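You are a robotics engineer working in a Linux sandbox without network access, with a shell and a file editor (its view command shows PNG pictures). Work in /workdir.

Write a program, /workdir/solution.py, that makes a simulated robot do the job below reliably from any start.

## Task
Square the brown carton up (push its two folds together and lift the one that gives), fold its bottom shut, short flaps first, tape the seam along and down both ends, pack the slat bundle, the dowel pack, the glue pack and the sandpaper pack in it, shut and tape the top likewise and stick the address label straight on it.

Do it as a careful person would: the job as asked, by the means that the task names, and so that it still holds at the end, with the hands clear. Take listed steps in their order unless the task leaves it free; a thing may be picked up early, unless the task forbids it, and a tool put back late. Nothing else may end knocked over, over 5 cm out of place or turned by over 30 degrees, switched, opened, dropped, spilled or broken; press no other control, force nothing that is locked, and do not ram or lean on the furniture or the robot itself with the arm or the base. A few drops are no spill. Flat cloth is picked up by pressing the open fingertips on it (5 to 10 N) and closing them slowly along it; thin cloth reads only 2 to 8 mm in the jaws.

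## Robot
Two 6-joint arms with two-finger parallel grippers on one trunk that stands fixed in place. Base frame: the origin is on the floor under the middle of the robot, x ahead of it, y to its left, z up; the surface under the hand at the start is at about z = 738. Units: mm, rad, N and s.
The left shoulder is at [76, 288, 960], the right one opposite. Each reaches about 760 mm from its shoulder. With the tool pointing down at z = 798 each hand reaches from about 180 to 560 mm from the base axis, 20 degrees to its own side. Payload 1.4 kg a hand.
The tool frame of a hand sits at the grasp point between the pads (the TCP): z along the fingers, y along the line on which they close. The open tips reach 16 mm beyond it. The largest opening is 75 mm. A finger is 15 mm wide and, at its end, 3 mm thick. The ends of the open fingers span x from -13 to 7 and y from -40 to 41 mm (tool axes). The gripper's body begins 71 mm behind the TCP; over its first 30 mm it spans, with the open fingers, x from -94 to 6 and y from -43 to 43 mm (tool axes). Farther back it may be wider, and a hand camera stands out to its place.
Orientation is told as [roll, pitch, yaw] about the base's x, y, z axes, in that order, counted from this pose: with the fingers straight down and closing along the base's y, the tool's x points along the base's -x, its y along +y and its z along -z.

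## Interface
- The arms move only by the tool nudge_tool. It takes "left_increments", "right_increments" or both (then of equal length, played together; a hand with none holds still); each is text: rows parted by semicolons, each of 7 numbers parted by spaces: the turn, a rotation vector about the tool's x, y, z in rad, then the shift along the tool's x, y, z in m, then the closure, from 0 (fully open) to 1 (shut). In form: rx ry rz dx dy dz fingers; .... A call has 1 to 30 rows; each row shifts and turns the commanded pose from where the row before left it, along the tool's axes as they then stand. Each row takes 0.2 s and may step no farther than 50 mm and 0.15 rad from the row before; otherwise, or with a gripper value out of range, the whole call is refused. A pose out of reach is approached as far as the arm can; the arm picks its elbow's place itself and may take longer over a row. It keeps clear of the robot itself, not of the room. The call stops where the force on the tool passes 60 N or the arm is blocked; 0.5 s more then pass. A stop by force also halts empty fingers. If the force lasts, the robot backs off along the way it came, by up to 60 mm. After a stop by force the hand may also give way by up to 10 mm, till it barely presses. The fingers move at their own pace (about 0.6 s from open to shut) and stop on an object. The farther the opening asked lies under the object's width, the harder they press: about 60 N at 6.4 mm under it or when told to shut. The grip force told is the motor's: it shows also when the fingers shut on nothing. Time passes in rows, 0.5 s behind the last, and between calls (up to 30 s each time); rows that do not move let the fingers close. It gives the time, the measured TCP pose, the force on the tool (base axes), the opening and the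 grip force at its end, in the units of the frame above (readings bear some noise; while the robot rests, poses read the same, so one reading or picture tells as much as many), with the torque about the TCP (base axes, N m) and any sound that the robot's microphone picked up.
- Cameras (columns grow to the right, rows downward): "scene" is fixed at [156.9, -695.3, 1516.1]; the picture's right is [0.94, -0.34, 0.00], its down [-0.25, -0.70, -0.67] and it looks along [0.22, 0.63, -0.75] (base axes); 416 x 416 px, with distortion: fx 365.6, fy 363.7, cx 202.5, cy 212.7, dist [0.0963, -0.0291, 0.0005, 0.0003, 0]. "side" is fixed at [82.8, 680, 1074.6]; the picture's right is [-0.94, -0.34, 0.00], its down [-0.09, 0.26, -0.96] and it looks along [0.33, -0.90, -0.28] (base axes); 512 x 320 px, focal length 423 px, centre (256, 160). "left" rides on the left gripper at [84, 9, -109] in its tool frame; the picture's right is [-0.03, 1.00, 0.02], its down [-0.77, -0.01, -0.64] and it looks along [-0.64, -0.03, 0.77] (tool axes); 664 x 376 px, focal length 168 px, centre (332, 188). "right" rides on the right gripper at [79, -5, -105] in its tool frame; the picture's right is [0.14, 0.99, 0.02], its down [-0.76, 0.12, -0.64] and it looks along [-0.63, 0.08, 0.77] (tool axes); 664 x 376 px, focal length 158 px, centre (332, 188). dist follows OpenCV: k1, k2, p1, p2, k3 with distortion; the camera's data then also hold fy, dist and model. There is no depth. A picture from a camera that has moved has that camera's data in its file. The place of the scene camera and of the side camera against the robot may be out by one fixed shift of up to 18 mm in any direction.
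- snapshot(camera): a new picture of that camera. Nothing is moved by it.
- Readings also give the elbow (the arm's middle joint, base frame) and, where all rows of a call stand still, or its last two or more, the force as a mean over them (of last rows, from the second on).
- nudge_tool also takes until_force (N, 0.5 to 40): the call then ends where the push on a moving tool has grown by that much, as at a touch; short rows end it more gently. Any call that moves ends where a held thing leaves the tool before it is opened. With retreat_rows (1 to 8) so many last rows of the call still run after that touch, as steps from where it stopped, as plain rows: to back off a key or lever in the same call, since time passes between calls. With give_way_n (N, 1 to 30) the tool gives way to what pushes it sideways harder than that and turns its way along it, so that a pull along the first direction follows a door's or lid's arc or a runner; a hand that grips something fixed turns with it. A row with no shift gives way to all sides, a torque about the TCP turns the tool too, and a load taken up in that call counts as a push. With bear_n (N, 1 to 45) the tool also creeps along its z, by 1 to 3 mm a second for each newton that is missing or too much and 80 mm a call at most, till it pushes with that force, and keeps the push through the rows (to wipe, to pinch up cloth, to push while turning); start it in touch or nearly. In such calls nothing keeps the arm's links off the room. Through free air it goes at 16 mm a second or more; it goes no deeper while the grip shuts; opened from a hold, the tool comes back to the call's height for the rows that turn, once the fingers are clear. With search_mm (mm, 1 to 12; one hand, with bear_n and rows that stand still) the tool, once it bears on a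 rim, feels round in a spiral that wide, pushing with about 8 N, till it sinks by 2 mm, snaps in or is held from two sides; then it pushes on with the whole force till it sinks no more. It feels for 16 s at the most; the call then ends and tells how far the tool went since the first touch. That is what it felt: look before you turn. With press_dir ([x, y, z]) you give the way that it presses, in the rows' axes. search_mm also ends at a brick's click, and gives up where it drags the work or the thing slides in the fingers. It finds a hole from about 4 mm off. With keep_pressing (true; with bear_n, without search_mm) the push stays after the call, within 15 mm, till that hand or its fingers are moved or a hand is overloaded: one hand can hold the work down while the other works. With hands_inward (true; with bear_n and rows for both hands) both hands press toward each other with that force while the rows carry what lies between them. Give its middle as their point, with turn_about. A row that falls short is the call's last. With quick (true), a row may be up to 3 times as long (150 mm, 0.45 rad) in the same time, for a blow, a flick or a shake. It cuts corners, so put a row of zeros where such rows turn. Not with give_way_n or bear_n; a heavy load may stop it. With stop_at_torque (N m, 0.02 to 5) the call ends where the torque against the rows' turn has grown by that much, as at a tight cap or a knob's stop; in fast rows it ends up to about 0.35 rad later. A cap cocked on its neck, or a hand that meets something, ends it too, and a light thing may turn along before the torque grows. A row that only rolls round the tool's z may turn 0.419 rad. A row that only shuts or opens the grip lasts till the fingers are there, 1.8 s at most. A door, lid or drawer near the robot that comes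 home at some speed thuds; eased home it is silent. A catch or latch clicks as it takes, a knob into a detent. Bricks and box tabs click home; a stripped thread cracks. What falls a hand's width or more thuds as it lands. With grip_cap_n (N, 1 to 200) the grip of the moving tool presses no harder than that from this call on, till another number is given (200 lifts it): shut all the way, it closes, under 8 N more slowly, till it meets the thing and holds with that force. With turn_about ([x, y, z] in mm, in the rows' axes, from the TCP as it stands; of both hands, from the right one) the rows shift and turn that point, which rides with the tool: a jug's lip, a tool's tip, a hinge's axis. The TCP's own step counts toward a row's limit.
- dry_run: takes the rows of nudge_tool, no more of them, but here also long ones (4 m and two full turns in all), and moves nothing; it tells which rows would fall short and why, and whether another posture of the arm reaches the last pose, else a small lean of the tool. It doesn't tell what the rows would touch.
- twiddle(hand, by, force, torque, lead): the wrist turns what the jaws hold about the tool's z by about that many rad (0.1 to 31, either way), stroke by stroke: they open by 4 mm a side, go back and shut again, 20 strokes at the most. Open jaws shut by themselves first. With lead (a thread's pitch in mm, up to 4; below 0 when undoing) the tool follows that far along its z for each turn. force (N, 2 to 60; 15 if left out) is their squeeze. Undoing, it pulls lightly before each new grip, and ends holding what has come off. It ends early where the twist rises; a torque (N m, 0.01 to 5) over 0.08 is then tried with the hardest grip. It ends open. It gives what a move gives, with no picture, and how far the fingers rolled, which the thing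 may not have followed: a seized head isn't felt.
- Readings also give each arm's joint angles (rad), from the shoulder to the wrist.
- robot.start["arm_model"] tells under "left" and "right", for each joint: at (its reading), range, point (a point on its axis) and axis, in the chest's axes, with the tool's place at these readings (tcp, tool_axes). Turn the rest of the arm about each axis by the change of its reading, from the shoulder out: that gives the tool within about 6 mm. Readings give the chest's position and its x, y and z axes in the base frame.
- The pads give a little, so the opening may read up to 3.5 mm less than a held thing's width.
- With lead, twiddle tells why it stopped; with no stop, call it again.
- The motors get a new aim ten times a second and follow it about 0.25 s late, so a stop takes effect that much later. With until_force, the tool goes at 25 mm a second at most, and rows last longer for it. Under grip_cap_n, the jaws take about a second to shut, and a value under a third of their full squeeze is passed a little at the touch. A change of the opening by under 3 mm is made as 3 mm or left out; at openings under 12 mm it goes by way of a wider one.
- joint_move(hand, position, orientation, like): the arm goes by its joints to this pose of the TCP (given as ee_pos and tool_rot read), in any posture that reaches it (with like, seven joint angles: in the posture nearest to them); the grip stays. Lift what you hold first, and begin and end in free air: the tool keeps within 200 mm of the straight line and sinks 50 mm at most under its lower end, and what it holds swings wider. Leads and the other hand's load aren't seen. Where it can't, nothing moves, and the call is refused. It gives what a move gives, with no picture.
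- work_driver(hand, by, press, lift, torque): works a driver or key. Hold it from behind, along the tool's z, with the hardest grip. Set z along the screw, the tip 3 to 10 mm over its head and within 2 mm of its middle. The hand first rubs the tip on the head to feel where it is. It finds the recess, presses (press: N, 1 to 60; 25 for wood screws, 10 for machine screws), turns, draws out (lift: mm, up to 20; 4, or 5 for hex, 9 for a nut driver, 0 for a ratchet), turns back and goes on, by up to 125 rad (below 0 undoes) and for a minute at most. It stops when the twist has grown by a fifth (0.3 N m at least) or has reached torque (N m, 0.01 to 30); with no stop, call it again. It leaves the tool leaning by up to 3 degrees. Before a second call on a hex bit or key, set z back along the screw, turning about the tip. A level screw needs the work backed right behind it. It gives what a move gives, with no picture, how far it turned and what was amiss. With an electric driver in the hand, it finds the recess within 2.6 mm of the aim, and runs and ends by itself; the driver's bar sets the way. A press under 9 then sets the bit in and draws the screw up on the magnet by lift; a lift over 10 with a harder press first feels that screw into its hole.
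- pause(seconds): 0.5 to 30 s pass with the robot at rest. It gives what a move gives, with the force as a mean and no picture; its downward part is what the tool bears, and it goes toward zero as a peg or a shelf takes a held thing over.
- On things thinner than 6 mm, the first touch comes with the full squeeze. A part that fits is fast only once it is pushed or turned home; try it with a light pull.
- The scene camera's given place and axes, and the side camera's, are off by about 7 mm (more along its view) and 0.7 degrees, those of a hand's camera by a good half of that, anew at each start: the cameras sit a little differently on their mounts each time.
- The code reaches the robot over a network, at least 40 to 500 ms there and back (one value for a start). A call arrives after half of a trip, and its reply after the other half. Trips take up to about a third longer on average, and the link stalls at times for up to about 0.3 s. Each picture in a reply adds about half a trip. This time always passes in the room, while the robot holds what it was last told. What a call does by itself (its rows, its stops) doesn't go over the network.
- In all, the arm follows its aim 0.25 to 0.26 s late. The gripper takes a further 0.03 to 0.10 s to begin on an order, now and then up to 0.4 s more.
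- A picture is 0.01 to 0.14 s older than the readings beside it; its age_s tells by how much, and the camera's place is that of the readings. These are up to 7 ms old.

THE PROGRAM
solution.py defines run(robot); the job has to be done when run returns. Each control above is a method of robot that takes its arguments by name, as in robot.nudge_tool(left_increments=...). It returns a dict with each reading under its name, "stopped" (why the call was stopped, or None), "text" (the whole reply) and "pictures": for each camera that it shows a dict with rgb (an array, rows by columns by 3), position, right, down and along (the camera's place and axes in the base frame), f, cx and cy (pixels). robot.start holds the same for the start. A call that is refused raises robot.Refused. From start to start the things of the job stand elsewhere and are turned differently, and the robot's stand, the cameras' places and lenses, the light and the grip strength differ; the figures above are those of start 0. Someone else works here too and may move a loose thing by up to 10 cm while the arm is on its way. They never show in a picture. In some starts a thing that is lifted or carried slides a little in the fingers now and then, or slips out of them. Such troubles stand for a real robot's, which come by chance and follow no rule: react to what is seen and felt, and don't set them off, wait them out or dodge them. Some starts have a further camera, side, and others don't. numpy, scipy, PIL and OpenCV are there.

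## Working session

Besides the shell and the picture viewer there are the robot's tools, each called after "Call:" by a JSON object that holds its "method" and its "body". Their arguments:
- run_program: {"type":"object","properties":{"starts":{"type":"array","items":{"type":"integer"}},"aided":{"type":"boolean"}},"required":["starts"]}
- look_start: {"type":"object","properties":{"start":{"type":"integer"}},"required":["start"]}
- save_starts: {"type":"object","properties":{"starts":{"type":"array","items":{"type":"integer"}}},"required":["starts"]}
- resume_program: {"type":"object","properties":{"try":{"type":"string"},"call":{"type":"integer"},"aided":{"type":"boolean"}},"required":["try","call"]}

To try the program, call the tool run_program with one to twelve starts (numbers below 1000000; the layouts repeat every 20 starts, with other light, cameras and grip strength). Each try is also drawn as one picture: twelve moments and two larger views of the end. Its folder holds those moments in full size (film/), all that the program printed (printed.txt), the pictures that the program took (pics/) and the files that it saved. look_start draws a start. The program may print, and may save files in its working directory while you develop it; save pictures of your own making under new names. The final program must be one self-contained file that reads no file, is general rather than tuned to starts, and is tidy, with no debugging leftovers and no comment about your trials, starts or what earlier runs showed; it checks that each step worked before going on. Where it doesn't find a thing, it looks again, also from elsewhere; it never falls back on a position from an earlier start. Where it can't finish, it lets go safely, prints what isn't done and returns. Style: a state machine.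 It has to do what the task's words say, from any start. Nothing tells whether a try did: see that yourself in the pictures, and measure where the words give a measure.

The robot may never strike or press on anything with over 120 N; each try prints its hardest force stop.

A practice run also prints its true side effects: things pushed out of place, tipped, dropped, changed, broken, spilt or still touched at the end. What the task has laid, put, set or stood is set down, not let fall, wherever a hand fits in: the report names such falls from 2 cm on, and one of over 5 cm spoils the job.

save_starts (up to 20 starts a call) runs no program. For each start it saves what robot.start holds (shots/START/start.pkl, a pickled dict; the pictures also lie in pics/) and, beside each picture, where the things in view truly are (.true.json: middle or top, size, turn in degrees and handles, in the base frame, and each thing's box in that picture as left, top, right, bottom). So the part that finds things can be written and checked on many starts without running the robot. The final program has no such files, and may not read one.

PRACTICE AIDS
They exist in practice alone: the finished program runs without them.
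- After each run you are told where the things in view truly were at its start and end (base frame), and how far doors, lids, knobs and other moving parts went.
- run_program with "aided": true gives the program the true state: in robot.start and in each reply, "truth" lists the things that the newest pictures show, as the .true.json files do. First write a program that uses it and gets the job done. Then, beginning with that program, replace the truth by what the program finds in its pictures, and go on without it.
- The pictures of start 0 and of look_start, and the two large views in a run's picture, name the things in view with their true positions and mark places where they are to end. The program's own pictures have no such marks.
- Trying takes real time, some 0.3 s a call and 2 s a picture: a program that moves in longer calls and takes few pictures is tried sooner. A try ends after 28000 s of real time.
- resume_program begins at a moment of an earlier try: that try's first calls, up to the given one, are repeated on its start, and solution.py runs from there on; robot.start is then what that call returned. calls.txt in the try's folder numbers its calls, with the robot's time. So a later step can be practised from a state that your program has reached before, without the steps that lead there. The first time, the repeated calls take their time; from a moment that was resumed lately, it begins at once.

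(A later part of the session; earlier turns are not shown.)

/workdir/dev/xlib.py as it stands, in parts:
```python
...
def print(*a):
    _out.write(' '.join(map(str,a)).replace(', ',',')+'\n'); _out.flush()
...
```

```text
truly, at the start (base frame, mm): brown carton middle [379.0, 44.0, 732.0], turned -64.0 degrees; slat bundle middle [357.0, 212.0, 742.0], turned 23.0 degrees; brown carton inside top [339.0, 24.0, 819.0], turned -64.0 degrees; dowel pack middle [404.0, 449.0, 747.0], turned 153.0 degrees; glue pack middle [506.0, 299.0, 748.0], turned -84.0 degrees; sandpaper pack middle [604.0, 135.0, 743.0], turned 83.0 degrees; address label middle [661.0, -267.0, 805.0], turned -80.0 degrees; brown carton back bottom flap middle [368.0, -150.0, 742.0], turned to 0.0 degrees (shut 90.0, open 0.0); brown carton front bottom flap middle [295.0, 3.0, 732.0], turned to 0.0 degrees (shut 90.0, open 0.0); brown carton left bottom flap middle [283.0, 36.0, 739.0], turned to 0.0 degrees (shut 90.0, open 0.0); brown carton back wall middle [453.0, -110.0, 742.0], turned to 178.0 degrees (shut 90.0, open 0.0); brown carton left wall middle [364.0, 75.0, 739.0], turned to 2.0 degrees (shut 90.0, open 0.0); brown carton right wall middle [468.0, -142.0, 735.0], turned to 2.0 degrees (shut 90.0, open 0.0); brown carton back top flap middle [537.0, -69.0, 742.0], turned to 0.0 degrees (shut 90.0, open 0.0); brown carton left top flap middle [445.0, 114.0, 739.0], turned to 0.0 degrees (shut 90.0, open 0.0); brown carton front top flap middle [464.0, 84.0, 732.0], turned to 0.0 degrees (shut 90.0, open 0.0)
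truly, at the end (base frame, mm): brown carton middle [454.0, 39.0, 783.0], turned -65.0 degrees; slat bundle middle [403.0, 22.0, 749.0], turned 115.0 degrees; brown carton inside top [375.0, 2.0, 738.0], turned -65.0 degrees; dowel pack middle [337.0, 6.0, 778.0], turned -68.0 degrees; glue pack middle [396.0, 36.0, 779.0], turned 114.0 degrees; sandpaper pack middle [334.0, 10.0, 749.0], turned 113.0 degrees; address label middle [334.0, -18.0, 835.0], turned 25.0 degrees; red tape gun middle [413.0, -322.0, 759.0], turned 14.0 degrees; brown carton left wall middle [324.0, 112.0, 783.0], turned to 89.6 degrees (shut 90.0, open 0.0); brown carton left top flap middle [342.0, 73.0, 830.0], turned to 89.9 degrees (shut 90.0, open 0.0); brown carton right top flap middle [408.0, -69.0, 830.0], turned to 89.9 degrees (shut 90.0, open 0.0); brown carton right wall middle [427.0, -108.0, 783.0], turned to 89.6 degrees (shut 90.0, open 0.0)
truly, parts that move: brown carton back bottom flap turns from 90 (shut) to 0 (open) degrees: 0 at the start, -18.6 to 90.3 on the way, 90 at the end; brown carton front bottom flap turns from 90 (shut) to 0 (open) degrees: 0 at the start, -1.9 to 90.4 on the way, 90 at the end; brown carton left bottom flap turns from 90 (shut) to 0 (open) degrees: 0 at the start, 0 to 159.4 on the way, 89.7 at the end; brown carton back wall turns from 90 (shut) to 0 (open) degrees: 178 at the start, 45 to 178 on the way, 90.4 at the end; brown carton left wall turns from 90 (shut) to 0 (open) degrees: 2 at the start, 2 to 135 on the way, 89.6 at the end; brown carton right wall turns from 90 (shut) to 0 (open) degrees: 2 at the start, 2 to 135 on the way, 89.6 at the end; brown carton back top flap turns from 90 (shut) to 0 (open) degrees: 0 at the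 start, -20.5 to 90.3 on the way, 90.2 at the end; brown carton left top flap turns from 90 (shut) to 0 (open) degrees: 0 at the start, 0 to 99 on the way, 89.9 at the end
return gun: the tape gun has moved

start 247: the program ran to its end; ended at 2093 s after 969 calls; force stops 0; side effects: none; picture: runs/102_start247/film.png
truly, at the start (base frame, mm): brown carton middle [343.0, -137.0, 735.0], turned -115.0 degrees; slat bundle middle [357.0, 106.0, 745.0], turned 26.0 degrees; brown carton inside top [302.0, -119.0, 822.0], turned -115.0 degrees; dowel pack middle [539.0, 117.0, 749.0], turned 43.0 degrees; glue pack middle [610.0, -22.0, 750.0], turned 19.0 degrees; sandpaper pack middle [443.0, 288.0, 745.0], turned -82.0 degrees; address label middle [522.0, -434.0, 809.0], turned -105.0 degrees; brown carton left wall middle [357.0, -105.0, 742.0], turned to 2.0 degrees (shut 90.0, open 0.0); brown carton front top flap middle [428.0, -176.0, 735.0], turned to 0.0 degrees (shut 90.0, open 0.0); brown carton left top flap middle [439.0, -143.0, 742.0], turned to 0.0 degrees (shut 90.0, open 0.0); brown carton back wall middle [272.0, -292.0, 745.0], turned to 178.0 degrees (shut 90.0, open 0.0); brown carton back top flap middle [357.0, -331.0, 745.0], turned to 0.0 degrees (shut 90.0, open 0.0); brown carton front bottom flap middle [257.0, -98.0, 735.0], turned to 0.0 degrees (shut 90.0, open 0.0); brown carton left bottom flap middle [276.0, -68.0, 742.0], turned to 0.0 degrees (shut 90.0, open 0.0); brown carton right wall middle [257.0, -324.0, 738.0], turned to 2.0 degrees (shut 90.0, open 0.0); brown carton back bottom flap middle [187.0, -252.0, 745.0], turned to 0.0 degrees (shut 90.0, open 0.0)
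truly, at the end (base frame, mm): brown carton middle [453.0, 38.0, 786.0], turned -65.0 degrees; slat bundle middle [403.0, 26.0, 752.0], turned 114.0 degrees; brown carton inside top [375.0, 2.0, 741.0], turned -65.0 degrees; dowel pack middle [338.0, 6.0, 779.0], turned 114.0 degrees; glue pack middle [410.0, 16.0, 781.0], turned 114.0 degrees; sandpaper pack middle [336.0, 12.0, 752.0], turned 113.0 degrees; address label middle [336.0, -12.0, 838.0], turned 25.0 degrees; label feeder middle [547.0, -440.0, 771.0], turned -105.0 degrees; red tape gun middle [406.0, -595.0, 762.0], turned -3.0 degrees; brown carton left wall middle [324.0, 112.0, 786.0], turned to 89.7 degrees (shut 90.0, open 0.0); brown carton left top flap middle [342.0, 73.0, 833.0], turned to 89.9 degrees (shut 90.0, open 0.0); brown carton right wall middle [426.0, -109.0, 786.0], turned to 89.7 degrees (shut 90.0, open 0.0); brown carton right top flap middle [408.0, -70.0, 833.0], turned to 89.9 degrees (shut 90.0, open 0.0)
truly, parts that move: brown carton left wall turns from 90 (shut) to 0 (open) degrees: 2 at the start, 2 to 135 on the way, 89.7 at the end; brown carton front top flap turns from 90 (shut) to 0 (open) degrees: 0 at the start, 0 to 90.3 on the way, 90.1 at the end; brown carton left top flap turns from 90 (shut) to 0 (open) degrees: 0 at the start, 0 to 100.4 on the way, 89.9 at the end; brown carton back wall turns from 90 (shut) to 0 (open) degrees: 178 at the start, 45 to 178 on the way, 90.3 at the end; brown carton back top flap turns from 90 (shut) to 0 (open) degrees: 0 at the start, -18.6 to 90.3 on the way, 90.1 at the end; brown carton front bottom flap turns from 90 (shut) to 0 (open) degrees: 0 at the start, -2.5 to 90.4 on the way, 90 at the end; brown carton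 left bottom flap turns from 90 (shut) to 0 (open) degrees: 0 at the start, -0.3 to 154.4 on the way, 89.7 at the end; brown carton right wall turns from 90 (shut) to 0 (open) degrees: 2 at the start, 2 to 135 on the way, 89.7 at the end

start 251: the program ran to its end; ended at 2003 s after 1107 calls; force stops 0; side effects: none; picture: runs/102_start251/film.png
truly, at the start (base frame, mm): brown carton middle [355.0, -125.0, 747.0], turned -74.0 degrees; slat bundle middle [339.0, 62.0, 757.0], turned 10.0 degrees; brown carton inside top [312.0, -137.0, 834.0], turned -74.0 degrees; dowel pack middle [491.0, 251.0, 761.0], turned 164.0 degrees; glue pack middle [354.0, 172.0, 762.0], turned -174.0 degrees; sandpaper pack middle [606.0, 200.0, 757.0], turned 120.0 degrees; address label middle [635.0, -484.0, 821.0], turned -101.0 degrees; brown carton left bottom flap middle [258.0, -116.0, 754.0], turned to 0.0 degrees (shut 90.0, open 0.0); brown carton left wall middle [345.0, -91.0, 754.0], turned to 2.0 degrees (shut 90.0, open 0.0); brown carton front bottom flap middle [264.0, -150.0, 747.0], turned to 0.0 degrees (shut 90.0, open 0.0); brown carton left top flap middle [431.0, -66.0, 754.0], turned to 0.0 degrees (shut 90.0, open 0.0); brown carton front top flap middle [445.0, -99.0, 747.0], turned to 0.0 degrees (shut 90.0, open 0.0); brown carton back bottom flap middle [311.0, -314.0, 757.0], turned to 0.0 degrees (shut 90.0, open 0.0); brown carton back wall middle [401.0, -288.0, 757.0], turned to 178.0 degrees (shut 90.0, open 0.0); brown carton right bottom flap middle [324.0, -346.0, 750.0], turned to -0.0 degrees (shut 90.0, open 0.0); brown carton back top flap middle [491.0, -262.0, 757.0], turned to 0.0 degrees (shut 90.0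, open 0.0)
truly, at the end (base frame, mm): brown carton middle [462.0, 36.0, 798.0], turned -62.0 degrees; slat bundle middle [418.0, 14.0, 765.0], turned 117.0 degrees; brown carton inside top [385.0, -5.0, 754.0], turned -62.0 degrees; dowel pack middle [354.0, 0.0, 791.0], turned 117.0 degrees; glue pack middle [408.0, 34.0, 793.0], turned -63.0 degrees; sandpaper pack middle [353.0, 1.0, 763.0], turned -63.0 degrees; address label middle [352.0, -23.0, 851.0], turned 28.0 degrees; red tape gun middle [426.0, -560.0, 775.0], turned 61.0 degrees; brown carton right top flap middle [423.0, -75.0, 845.0], turned to 89.9 degrees (shut 90.0, open 0.0); brown carton right wall middle [443.0, -113.0, 798.0], turned to 89.4 degrees (shut 90.0, open 0.0); brown carton left wall middle [328.0, 101.0, 798.0], turned to 89.4 degrees (shut 90.0, open 0.0); label feeder middle [660.0, -489.0, 783.0], turned -101.0 degrees; brown carton left top flap middle [349.0, 63.0, 845.0], turned to 89.9 degrees (shut 90.0, open 0.0)
truly, parts that move: brown carton left bottom flap turns from 90 (shut) to 0 (open) degrees: 0 at the start, -1.5 to 124 on the way, 89.7 at the end; brown carton left wall turns from 90 (shut) to 0 (open) degrees: 2 at the start, 2 to 135 on the way, 89.4 at the end; brown carton front bottom flap turns from 90 (shut) to 0 (open) degrees: 0 at the start, -3.7 to 90.3 on the way, 90 at the end; brown carton left top flap turns from 90 (shut) to 0 (open) degrees: 0 at the start, 0 to 105.1 on the way, 89.9 at the end; brown carton front top flap turns from 90 (shut) to 0 (open) degrees: 0 at the start, -1.8 to 90.3 on the way, 90.2 at the end; brown carton back bottom flap turns from 90 (shut) to 0 (open) degrees: 0 at the start, -22.1 to 90.3 on the way, 90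 at the end; brown carton back wall turns from 90 (shut) to 0 (open) degrees: 178 at the start, 45 to 178 on the way, 90.6 at the end; brown carton right bottom flap turns from 90 (shut) to 0 (open) degrees: -0 at the start, -1.2 to 157.9 on the way, 89.7 at the end
tape: the move ended early: stopped in row 6 (right hand): the held thing left the tool; the commanded pose is now the measured one

start 254: the program ran to its end; ended at 2128 s after 1030 calls; force stops 0; side effects: none; picture: runs/102_start254/film.png
truly, at the start (base frame, mm): brown carton middle [249.0, -142.0, 735.0], turned -121.0 degrees; slat bundle middle [428.0, 175.0, 745.0], turned 142.0 degrees; brown carton inside top [211.0, -120.0, 822.0], turned -121.0 degrees; dowel pack middle [444.0, -17.0, 749.0], turned -74.0 degrees; glue pack middle [581.0, -81.0, 750.0], turned -62.0 degrees; sandpaper pack middle [413.0, -267.0, 745.0], turned -138.0 degrees; address label middle [254.0, -546.0, 809.0], turned -121.0 degrees; brown carton back top flap middle [244.0, -336.0, 745.0], turned to 0.0 degrees (shut 90.0, open 0.0); brown carton back wall middle [163.0, -289.0, 745.0], turned to 178.0 degrees (shut 90.0, open 0.0); brown carton front top flap middle [330.0, -190.0, 735.0], turned to 0.0 degrees (shut 90.0, open 0.0); brown carton left top flap middle [345.0, -158.0, 742.0], turned to 0.0 degrees (shut 90.0, open 0.0); brown carton left wall middle [267.0, -112.0, 742.0], turned to 2.0 degrees (shut 90.0, open 0.0); brown carton back bottom flap middle [82.0, -241.0, 745.0], turned to 0.0 degrees (shut 90.0, open 0.0); brown carton front bottom flap middle [168.0, -95.0, 735.0], turned to 0.0 degrees (shut 90.0, open 0.0); brown carton left bottom flap middle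 [190.0, -66.0, 742.0], turned to 0.0 degrees (shut 90.0, open 0.0); label feeder middle [277.0, -559.0, 771.0], turned -121.0 degrees
truly, at the end (base frame, mm): brown carton middle [470.0, -17.0, 786.0], turned -95.0 degrees; slat bundle middle [417.0, 6.0, 753.0], turned -93.0 degrees; dowel pack middle [359.0, 53.0, 766.0], turned 86.0 degrees; glue pack middle [412.0, -16.0, 781.0], turned -94.0 degrees; sandpaper pack middle [351.0, -31.0, 751.0], turned -94.0 degrees; address label middle [345.0, -4.0, 839.0], turned -7.0 degrees; label feeder middle [277.0, -559.0, 771.0], turned -121.0 degrees; carton leaflet middle [610.0, -400.0, 866.0], turned -121.0 degrees; brown carton right wall middle [372.0, -132.0, 786.0], turned to 88.6 degrees (shut 90.0, open 0.0); brown carton right top flap middle [375.0, -89.0, 833.0], turned to 89.7 degrees (shut 90.0, open 0.0); brown carton left wall middle [394.0, 111.0, 786.0], turned to 88.6 degrees (shut 90.0, open 0.0); brown carton left top flap middle [391.0, 68.0, 833.0], turned to 89.7 degrees (shut 90.0, open 0.0)
truly, parts that move: brown carton back top flap turns from 90 (shut) to 0 (open) degrees: 0 at the start, -21 to 90.3 on the way, 89.4 at the end; brown carton back wall turns from 90 (shut) to 0 (open) degrees: 178 at the start, 45 to 178 on the way, 91.4 at the end; brown carton front top flap turns from 90 (shut) to 0 (open) degrees: 0 at the start, -1.2 to 90.3 on the way, 89.9 at the end; brown carton left top flap turns from 90 (shut) to 0 (open) degrees: 0 at the start, 0 to 98.3 on the way, 89.7 at the end; brown carton left wall turns from 90 (shut) to 0 (open) degrees: 2 at the start, 2 to 135 on the way, 88.6 at the end; brown carton back bottom flap turns from 90 (shut) to 0 (open) degrees: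 0 at the start, -22.1 to 90.3 on the way, 90 at the end; brown carton front bottom flap turns from 90 (shut) to 0 (open) degrees: 0 at the start, 0 to 90.4 on the way, 90 at the end; brown carton left bottom flap turns from 90 (shut) to 0 (open) degrees: 0 at the start, -0.9 to 159.5 on the way, 89.7 at the end

start 256: the program ran to its end; ended at 1847 s after 966 calls; force stops 0; side effects: none; picture: runs/102_start256/film.png
truly, at the start (base frame, mm): brown carton middle [458.0, 64.0, 751.0], turned -84.0 degrees; slat bundle middle [666.0, 217.0, 761.0], turned 110.0 degrees; brown carton inside top [413.0, 60.0, 838.0], turned -84.0 degrees; dowel pack middle [344.0, 250.0, 764.0], turned -29.0 degrees; glue pack middle [313.0, 464.0, 765.0], turned 139.0 degrees; sandpaper pack middle [551.0, 298.0, 761.0], turned 119.0 degrees; address label middle [631.0, -311.0, 824.0], turned -101.0 degrees; brown carton back bottom flap middle [381.0, -114.0, 761.0], turned to 0.0 degrees (shut 90.0, open 0.0); brown carton front bottom flap middle [364.0, 55.0, 751.0], turned to 0.0 degrees (shut 90.0, open 0.0); brown carton left bottom flap middle [365.0, 90.0, 758.0], turned to 0.0 degrees (shut 90.0, open 0.0); brown carton left wall middle [454.0, 99.0, 758.0], turned to 2.0 degrees (shut 90.0, open 0.0); brown carton back wall middle [474.0, -105.0, 761.0], turned to 178.0 degrees (shut 90.0, open 0.0); brown carton left top flap middle [544.0, 108.0, 758.0], turned to 0.0 degrees (shut 90.0, open 0.0); brown carton back top flap middle [568.0, -96.0, 761.0], turned to 0.0 degrees (shut 90.0, open 0.0); brown carton front top flap middle [551.0, 73.0, 751.0], turned to 0.0 degrees (shut 90.0, open 0.0); red tape gun middle [417.0, -335.0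, 778.0], turned -16.0 degrees
truly, at the end (base frame, mm): brown carton middle [456.0, 33.0, 802.0], turned -66.0 degrees; slat bundle middle [409.0, 9.0, 768.0], turned -67.0 degrees; brown carton inside top [377.0, -2.0, 757.0], turned -66.0 degrees; dowel pack middle [343.0, -2.0, 793.0], turned 114.0 degrees; glue pack middle [403.0, 30.0, 796.0], turned -68.0 degrees; sandpaper pack middle [339.0, 5.0, 767.0], turned -66.0 degrees; address label middle [342.0, -15.0, 854.0], turned 25.0 degrees; red tape gun middle [405.0, -338.0, 778.0], turned -22.0 degrees; brown carton right wall middle [427.0, -114.0, 802.0], turned to 89.3 degrees (shut 90.0, open 0.0); brown carton right top flap middle [409.0, -75.0, 849.0], turned to 89.8 degrees (shut 90.0, open 0.0); brown carton left wall middle [328.0, 108.0, 802.0], turned to 89.3 degrees (shut 90.0, open 0.0); brown carton left top flap middle [346.0, 69.0, 849.0], turned to 89.8 degrees (shut 90.0, open 0.0); label feeder middle [657.0, -316.0, 787.0], turned -101.0 degrees
truly, parts that move: brown carton back bottom flap turns from 90 (shut) to 0 (open) degrees: 0 at the start, -21.4 to 90.5 on the way, 90 at the end; brown carton front bottom flap turns from 90 (shut) to 0 (open) degrees: 0 at the start, -1.4 to 90.3 on the way, 90 at the end; brown carton left bottom flap turns from 90 (shut) to 0 (open) degrees: 0 at the start, 0 to 150 on the way, 89.7 at the end; brown carton left wall turns from 90 (shut) to 0 (open) degrees: 2 at the start, 2 to 135 on the way, 89.3 at the end; brown carton back wall turns from 90 (shut) to 0 (open) degrees: 178 at the start, 45 to 178 on the way, 90.7 at the end; brown carton left top flap turns from 90 (shut) to 0 (open) degrees: 0 at the start, 0 to 106.7 on the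 way, 89.8 at the end; brown carton back top flap turns from 90 (shut) to 0 (open) degrees: 0 at the start, -21 to 90.3 on the way, 90 at the end; brown carton front top flap turns from 90 (shut) to 0 (open) degrees: 0 at the start, -1.7 to 90.3 on the way, 90 at the end

start 258: the program ran to its end; ended at 1887 s after 1018 calls; force stops 0; side effects: none; picture: runs/102_start258/film.png
truly, at the start (base frame, mm): brown carton middle [313.0, -82.0, 738.0], turned -69.0 degrees; slat bundle middle [371.0, 151.0, 747.0], turned -11.0 degrees; brown carton inside top [271.0, -98.0, 824.0], turned -69.0 degrees; dowel pack middle [588.0, 211.0, 752.0], turned 19.0 degrees; glue pack middle [579.0, -119.0, 753.0], turned 175.0 degrees; sandpaper pack middle [370.0, 251.0, 748.0], turned -121.0 degrees; address label middle [584.0, -389.0, 811.0], turned -97.0 degrees; red tape gun middle [329.0, -494.0, 765.0], turned 8.0 degrees; brown carton left top flap middle [384.0, -16.0, 744.0], turned to 0.0 degrees (shut 90.0, open 0.0); brown carton left wall middle [300.0, -49.0, 744.0], turned to 2.0 degrees (shut 90.0, open 0.0); brown carton front top flap middle [400.0, -48.0, 738.0], turned to 0.0 degrees (shut 90.0, open 0.0); brown carton back bottom flap middle [288.0, -274.0, 747.0], turned to 0.0 degrees (shut 90.0, open 0.0); brown carton left bottom flap middle [216.0, -82.0, 744.0], turned to 0.0 degrees (shut 90.0, open 0.0); brown carton front bottom flap middle [226.0, -116.0, 738.0], turned to 0.0 degrees (shut 90.0, open 0.0); brown carton back wall middle [375.0, -240.0, 747.0], turned to 178.0 degrees (shut 90.0, open 0.0); brown carton right top flap middle [471.0, -240.0, 741.0], turned to -0.0 degrees (shut 90.0, open 0.0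)
truly, at the end (base frame, mm): brown carton middle [453.0, 29.0, 788.0], turned -62.0 degrees; slat bundle middle [406.0, 12.0, 755.0], turned 114.0 degrees; brown carton inside top [376.0, -12.0, 744.0], turned -62.0 degrees; dowel pack middle [341.0, -6.0, 783.0], turned 116.0 degrees; glue pack middle [410.0, 7.0, 784.0], turned 115.0 degrees; sandpaper pack middle [338.0, 0.0, 755.0], turned -65.0 degrees; address label middle [340.0, -22.0, 841.0], turned 26.0 degrees; red tape gun middle [317.0, -497.0, 765.0], turned 14.0 degrees; label feeder middle [610.0, -393.0, 773.0], turned -97.0 degrees; brown carton right top flap middle [413.0, -80.0, 835.0], turned to 89.8 degrees (shut 90.0, open 0.0); brown carton right wall middle [432.0, -118.0, 788.0], turned to 90.6 degrees (shut 90.0, open 0.0); brown carton left wall middle [318.0, 97.0, 788.0], turned to 90.6 degrees (shut 90.0, open 0.0); brown carton left top flap middle [338.0, 58.0, 835.0], turned to 89.8 degrees (shut 90.0, open 0.0)
truly, parts that move: brown carton left top flap turns from 90 (shut) to 0 (open) degrees: 0 at the start, 0 to 109.8 on the way, 89.8 at the end; brown carton left wall turns from 90 (shut) to 0 (open) degrees: 2 at the start, 2 to 135 on the way, 90.6 at the end; brown carton front top flap turns from 90 (shut) to 0 (open) degrees: 0 at the start, -0.4 to 90.3 on the way, 90.1 at the end; brown carton back bottom flap turns from 90 (shut) to 0 (open) degrees: 0 at the start, -20.7 to 90.5 on the way, 90 at the end; brown carton left bottom flap turns from 90 (shut) to 0 (open) degrees: 0 at the start, -0.7 to 160.7 on the way, 89.7 at the end; brown carton front bottom flap turns from 90 (shut) to 0 (open) degrees: 0 at the start, -1.6 to 90.4 on the way, 90 at the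 end; brown carton back wall turns from 90 (shut) to 0 (open) degrees: 178 at the start, 45 to 178 on the way, 89.4 at the end; brown carton right top flap turns from 90 (shut) to 0 (open) degrees: -0 at the start, -0.6 to 108.1 on the way, 89.8 at the end
clear space: the glue pack has moved
```

```bash
cd /workdir/dev && ls && cat final.sh && ./final.sh && wc /workdir/solution.py && grep -nE "LOG|PEEK|NOTE|TROUBLE|truth|pickle|open\(" /workdir/solution.py | head -20
```

```text
a.sh
arms.py
arms_095.bak
bench.py
bench_059.bak
bench_073.bak
bench_083.bak
bench_087.bak
bench_095.bak
bench_099.bak
body.py
c.sh
c1.py
c2.py
c3.py
c4.py
cal.pkl
carton.py
carton_087.bak
cb.py
cd.py
clean_082.py
clean_094.py
cmd.py
dbg.py
design.py
e1.py
ed.py
f1.py
f2.py
fake.py
final.sh
find.py
fk.sh
found.pkl
fv.py
g1.py
g2.py
g3.py
g4.py
g5.py
g6.py
g7.py
g8.py
gauge.pkl
gc.py
ge.py
gun.py
hook.py
job.py
job_059.bak
job_073.bak
job_083.bak
job_087.bak
job_095.bak
job_099.bak
k1.py
k2.py
kin.py
l1.py
l2.py
l3.py
l4.py
l5.py
l6.py
l7.py
lay.pkl
lay.py
lk.py
lv.py
m.sh
m1.py
m2.py
mk.sh
mkx.sh
moves.txt
o.sh
old
out.txt
pf.py
pk.py
plan.py
q1.py
q10.py
q11.py
q2.py
q3.py
q4.py
q5.py
q6.py
q7.py
q8.py
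q9.py
r.sh
rb.py
sets.py
sheet.py
sight.py
sight_060.bak
smoke.py
sq.py
sq2.py
st.py
su.py
sv.py
t1.py
t2.py
t3.py
t4.py
t5.py
things.py
things_073.bak
things_087.bak
things_099.bak
top.py
tp.py
tq.py
tv.py
ve.py
viz.py
w1.py
x1.py
x_flip1.py
x_flip2.py
x_jam.py
x_pad.py
xlib.py
#!/bin/bash
# final.sh -> clean solution.py
cd /workdir/dev; cat kin.py body.py sight.py find.py things.py carton.py arms.py plan.py bench.py job.py | grep -v -E '^\s*(LOG|PEEK|TROUBLE|NOTE\.append)\(' > ../solution.py; python3 -m py_compile ../solution.py; grep -n -E 'LOG|PEEK|NOTE|TRUE_|TROUBLE' ../solution.py; wc -l ../solution.py
2623 ../solution.py
  2623  18550 150426 /workdir/solution.py
1514:    def in_the_open(self, thing, pose):
1536:            way = [thing.pose, self.in_the_open(thing, thing.pose)]
2198:            ends = [self.in_the_open(gun, pose) for pose in (gun.pose, *goals)]
```

```bash
cd /workdir/dev && cp ../solution.py clean_103.py && cat > tidy.py <<'E'
import ast,re,sys,collections
src=open('/workdir/solution.py').read()
t=ast.parse(src)
words=collections.Counter(re.findall(r'[A-Za-z_][A-Za-z_0-9]*',src))
names=collections.Counter()
for n in ast.walk(t):
    if isinstance(n,ast.Name) and isinstance(n.ctx,ast.Load): names[n.id]+=1
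    if isinstance(n,ast.Attribute) and isinstance(n.ctx,ast.Load): names[n.attr]+=1
    if isinstance(n,ast.Constant) and isinstance(n.value,str): names[n.value]+=1
for n in ast.walk(t):
    if isinstance(n,(ast.FunctionDef,ast.ClassDef)) and not names[n.name] and not n.name.startswith('__'): print('unused def',n.name,n.lineno)
    if isinstance(n,ast.Attribute) and isinstance(n.ctx,ast.Store) and not names[n.attr]: print('unused attr',n.attr,n.lineno)
for n in t.body:
    if isinstance(n,ast.Assign):
        for x in ast.walk(n):
            if isinstance(x,ast.Name) and isinstance(x.ctx,ast.Store) and not names[x.id]: print('unused const',x.id,n.lineno)
    if isinstance(n,(ast.Import,ast.ImportFrom)):
        for a in n.names:
            nm=(a.asname or a.name).split('.')[0]
            print('import',nm,n.lineno,names[nm])
for f in ast.walk(t):
    if isinstance(f,ast.FunctionDef):
        st={x.id for x in ast.walk(f) if isinstance(x,ast.Name) and isinstance(x.ctx,ast.Store)}
        ld={x.id for x in ast.walk(f) if isinstance(x,ast.Name) and isinstance(x.ctx,ast.Load)}
        ar={a.arg for a in f.args.args+f.args.kwonlyargs}
        u=[s for s in (st|ar)-ld if s not in('_','self')]
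        if u: print('unused local',f.name,f.lineno,u)
        if not ast.get_docstring(f) and len(f.body)>6: print('no doc',f.name,f.lineno)
print(max(len(l) for l in src.splitlines()))
E
python3 tidy.py; grep -nE "#" ../solution.py | grep -iE "start|run|tri(al|ed)|layout|debug|todo|seen in|earlier" | head -20; grep -niE '"""(.*)(start [0-9]|trial|layout|debug|earlier run|practice)' ../solution.py | head; grep -c "print(" ../solution.py; grep -n "print(" ../solution.py
```

```text
unused def run 2619
import contextlib 16 3
import copy 17 4
import itertools 18 13
import math 19 55
import re 20 1
import Counter 21 2
import NamedTuple 22 4
import cv2 24 26
import np 25 549
import cdist 26 2
import Rotation 27 5
unused local match_marks 391 ['skip']
no doc misses 445
no doc trace 529
no doc __init__ 911
no doc play 970
no doc __init__ 1183
no doc see_carton 1321
no doc pick 1521
no doc survey 1697
no doc choose_places 1712
no doc carry_aside 1755
no doc rake 1786
no doc pack 2397
173
9
1303:        screens = TRUNK + ([] if covered(target, [self.footprint(self.carton)]) else self.carton.boxes())
1361:        others = [box for other in self.things.values() if other is not thing for box in other.boxes()] + [self.footprint(self.carton)]
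1397:    def footprint(carton, margin=0.0):
1586:        others = [box for other in self.things.values() if other is not thing for box in other.boxes()] + [self.footprint(self.carton)]
2326:            print("Not done: a strip of tape has a gap.")
2537:            print("Not done: the label isn't straight.")
2562:        over_carton = lambda margin: covered(pack.pose[:3, 3], [self.footprint(self.carton, margin)])
2588:        print("Not done:", ", ".join(name for name, done in steps if not done) or "the last check")
2607:            print(f"{name.replace('_', ' ')}: {trouble}")
```

```bash
cd /workdir; head -40 solution.py
```

```text
"""Squares a flat carton up, shuts and tapes its bottom, packs it, shuts and tapes its top, and labels it.

The program is a state machine (class Job). Its states, in the order of the job:

    survey, choose_places, clear_space, lay_out     find the things and make room
    square, stand_up                                open the carton and stand it with its bottom up
    fold_short, fold_long                           fold the flaps of the end in work
    ready_gun, tape, check_tape, turn_round         tape the seam and down the wall, from each end
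    tip_over, stand_up, pack                        turn the carton over and pack it; its top is then folded and taped likewise
    return_gun                                      put the tape gun back
    take_label, lay_label, pin_label,
    press_label, check_label, withdraw              stick the label on and take the hands clear

A step that hasn't worked leads to recover, and after too many setbacks to give_up. Units are mm, rad, N and s, in the base frame.
"""
import contextlib
import copy
import itertools
import math
import re
from collections import Counter
from typing import NamedTuple

import cv2
import numpy as np
from scipy.spatial.distance import cdist
from scipy.spatial.transform import Rotation

# ---------------------------------------------------------------- geometry
HANDS = ("left", "right")
OTHER = {"left": "right", "right": "left"}
SIDE = {"left": 1.0, "right": -1.0}
DOWN = np.diag([-1.0, 1.0, -1.0])
EX, EY, EZ = np.eye(3)
rad = math.radians


def vec(*values):
    return np.array(values, float)
```

```bash
cd /workdir && sed -n 355,470p solution.py; grep -n "match_marks" solution.py
```

```text
            plate = first_hit(self.pose[:3, 3], rays.reshape(-1, 3) @ self.pose[:3, :3].T, frame([(0, 0, 825)]), vec((170, 445, 65)))
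            hidden |= np.isfinite(plate).reshape(hidden.shape)
        self.free = cv2.resize(np.uint8(~hidden), (columns, rows), interpolation=cv2.INTER_NEAREST)
        return self

    def rays(self, pixels):
        return np.concatenate([(pixels - self.centre) / self.f, np.ones(pixels.shape[:-1] + (1,))], -1)

    def project(self, points):
        p = (points - self.pose[:3, 3]) @ self.pose[:3, :3]
        return np.float32(p[..., :2] / np.maximum(p[..., 2:], 1.0) * self.f + self.centre)

    def colours(self, pixels):
        return cv2.remap(self.image, pixels, None, cv2.INTER_LINEAR, borderMode=cv2.BORDER_REPLICATE)

    def shows(self, pixels):
        return cv2.remap(self.free, pixels.reshape(-1, *pixels.shape[-2:]), None, cv2.INTER_NEAREST).reshape(pixels.shape[:-1]) > 0


PLAN_STEP, PLAN_CORNER = 1.5, vec(100, -700)


def plan_points(pixels, height):
    """Places of pixels (column, row) of the plan, the table as seen from above."""
    xy = PLAN_CORNER + PLAN_STEP * pixels[..., ::-1]
    return np.concatenate([xy, np.full(xy.shape[:-1] + (1,), float(height))], -1)


def plan_of(view, height):
    """The view's brightness laid out on a level plane, and where that is sharp enough."""
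    points = plan_points(np.stack(np.meshgrid(np.arange(934), np.arange(534)), -1), height)
    pixels = view.project(points)
    sharp = np.linalg.norm(points - view.pose[:3, 3], axis=-1) < 2.6 * (view.pose[2, 3] - height)
    return view.colours(pixels).mean(-1), view.shows(pixels) & sharp


def match_marks(views, height, skip=()):
    """Pairs of plan pixels that show the same mark. It may stand above the plane, so its parallax isn't counted."""
    sift, found = cv2.SIFT_create(900, contrastThreshold=0.008, edgeThreshold=15), {}
    for i, view in enumerate(views):
        grey, seen = plan_of(view, height)
        image = np.uint8(np.clip(128 + 110 * (grey - cv2.blur(grey, (61, 61))), 0, 255))
        marks = sift.detect(image, cv2.erode(np.uint8(seen), np.ones((9, 9))))
        marks, looks = sift.compute(image, [cv2.KeyPoint(*p, size, 0, 0, octave) for p, size, octave in
                                            sorted({(k.pt, k.size, k.octave) for k in marks})])
        if len(marks) > 20:
            found[i] = np.float32([k.pt for k in marks]), np.sqrt(looks / (looks.sum(1, keepdims=True) + 1))
    for i, j in itertools.combinations(found, 2):
        unlike = np.sqrt(np.maximum(2 - 2 * found[i][1] @ found[j][1].T, 0)) + (cdist(found[i][0], found[j][0]) > 80)
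        best, (first, second) = unlike.argmin(1), np.partition(unlike, 1, axis=1)[:, :2].T
        sure = (first < 0.78 * second) & (first < 0.5) & (unlike.argmin(0)[best] == np.arange(len(best)))
        a, b = found[i][0][sure], found[j][0][best[sure]]
        warp, fits = cv2.findHomography(a, b, cv2.RANSAC, 4.0) if len(a) >= 15 else (None, None)
        if warp is not None and fits.sum() >= 12:
            near = np.linalg.norm(cv2.perspectiveTransform(a[None], warp)[0] - b, axis=1) < 16
            yield i, j, a[near], b[near], np.zeros((near.sum(), 2, 2))


def match_grain(views, height, skip=()):
    """Pairs of plan pixels that show the same patch of the table's grain, weighted by how well it fixes each way."""
    plans, bare = [], ~covered(plan_points(np.stack(np.meshgrid(np.arange(934), np.arange(534)), -1), height), skip, 15)
    for view in views:
        grey, seen = plan_of(view, height)
        grain = cv2.GaussianBlur(grey, (0, 0), 1.0) - cv2.GaussianBlur(grey, (0, 0), 4.0)
        plain = cv2.erode(np.uint8(seen & bare & (np.abs(grain) < 0.075)), np.ones((33, 33)))
        plans.append((np.uint8(np.clip(128 + 1500 * grain, 0, 255)), plain[::22, ::22] > 0))
    for i, j in itertools.combinations(range(len(views)), 2):
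        a = np.float32(22 * np.argwhere(plans[i][1] & plans[j][1])[:, ::-1]).copy()
        if len(a) < 5:
            continue
        b = cv2.calcOpticalFlowPyrLK(plans[i][0], plans[j][0], a, None, winSize=(29, 29), maxLevel=1)[0]
        A, B = (np.float32([cv2.getRectSubPix(plans[k][0], (29, 29), p.tolist()) for p in points]) - 128
                for k, points in ((i, a), (j, np.clip(b, 0, (933, 533)))))
        alike = (A * B).sum((1, 2)) / np.sqrt((A * A).sum((1, 2)) * (B * B).sum((1, 2)) + 1)
        sure = (alike > 0.7) & (np.linalg.norm(b - a, axis=1) < 10)
        slopes = [np.stack(np.gradient(P[sure], axis=(1, 2)), -1) for P in (A, B)]
        shared = np.einsum("nrca,nrcb->nab", *slopes)
        strength, ways = np.linalg.eigh(shared + shared.transpose(0, 2, 1))
        weight = np.sqrt(np.clip(strength / (np.abs(strength[:, 1:]) + 1), 0, 1))
        yield i, j, a[sure], b[sure], weight[:, :, None] * ways.transpose(0, 2, 1)


def fit_errors(views, matches, errors, height, tolerances):
    """The errors and the table's height under which matched pixels meet; also the share of them that do."""
    pairs = np.array([(i, j) for i, j, a, _, _ in matches for _ in a])
    rays = [np.vstack([views[m[k]].rays(views[m[k]].project(plan_points(m[2 + k], height))) for m in matches]) for k in (0, 1)]
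    weights = np.vstack([m[4] for m in matches])
    raised, modes = ~weights.any((1, 2)), {h: error_modes(h) for h in HANDS}
    unpack = lambda x: {h: modes[h] @ part for h, part in zip(HANDS, np.split(x[:2 * len(ERROR_SPREAD)], 2))}

    def misses(x):
        play = Rotation.from_rotvec(WRIST_PLAY * x[2 * len(ERROR_SPREAD):-1].reshape(-1, 3)).as_matrix()
        poses = (np.array([view.pose_with(unpack(x)) for view in views]) @ frame((0, 0, 0), play))[pairs.T]
        ways = np.einsum("knab,knb->kna", poses[..., :3, :3], rays)
        slants, drops = ways[..., :2] / ways[..., 2:], height + 10 * x[-1] - poses[..., 2, 3:]
        hits = poses[..., :2, 3] + drops * slants
        miss, parallax = hits[0] - hits[1], (slants[1] - slants[0])[raised]
        weights[raised, 1] = parallax[:, ::-1] * (1, -1) / (np.linalg.norm(parallax, axis=1, keepdims=True) + 1e-6)
        blur = np.sqrt((drops[..., 0] ** 2 * (1 + (slants ** 2).sum(-1)) ** 1.5).mean(0)) / 300
        return (np.einsum("nab,nb->na", weights, miss) / blur[:, None]).ravel()

    x = np.r_[np.ravel([np.linalg.solve(modes[h], errors[h]) for h in HANDS]), np.zeros(3 * len(views) + 1)]
    for tolerance in tolerances:
        miss = misses(x)
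        trust = 1 / (1 + (miss / tolerance) ** 2) / (1.5 * tolerance)
        J = np.column_stack([(misses(x + 1e-3 * e) - miss) * trust / 1e-3 for e in np.eye(len(x))])
        J[:, -1] *= not raised.all()
        x -= np.linalg.solve(J.T @ J + np.eye(len(x)), J.T @ (miss * trust) + x)
    return unpack(x), height + 10 * x[-1], np.mean(np.abs(misses(x)[1::2]) < 1.0)


def calibrate(views, errors, height, matchers, tolerances, skip=()):
    """Improves the joints' and cameras' errors and the table's height from overlapping views of the table."""
    views, share = [view.place(errors) for view in views], 0.0
    matches = [m for match in matchers for m in match(views, height, skip) if len(m[2])]
    if matches:
391:def match_marks(views, height, skip=()):
1261:        errors, height, _ = calibrate(views, self.arms.errors, self.floor, [match_marks], (20, 20, 8, 8, 3, 3, 1.5, 1.5, 1, 1))
1265:            errors, height, share = calibrate(views, errors, height, [match_marks, match_grain], tolerances, flat.boxes())
```

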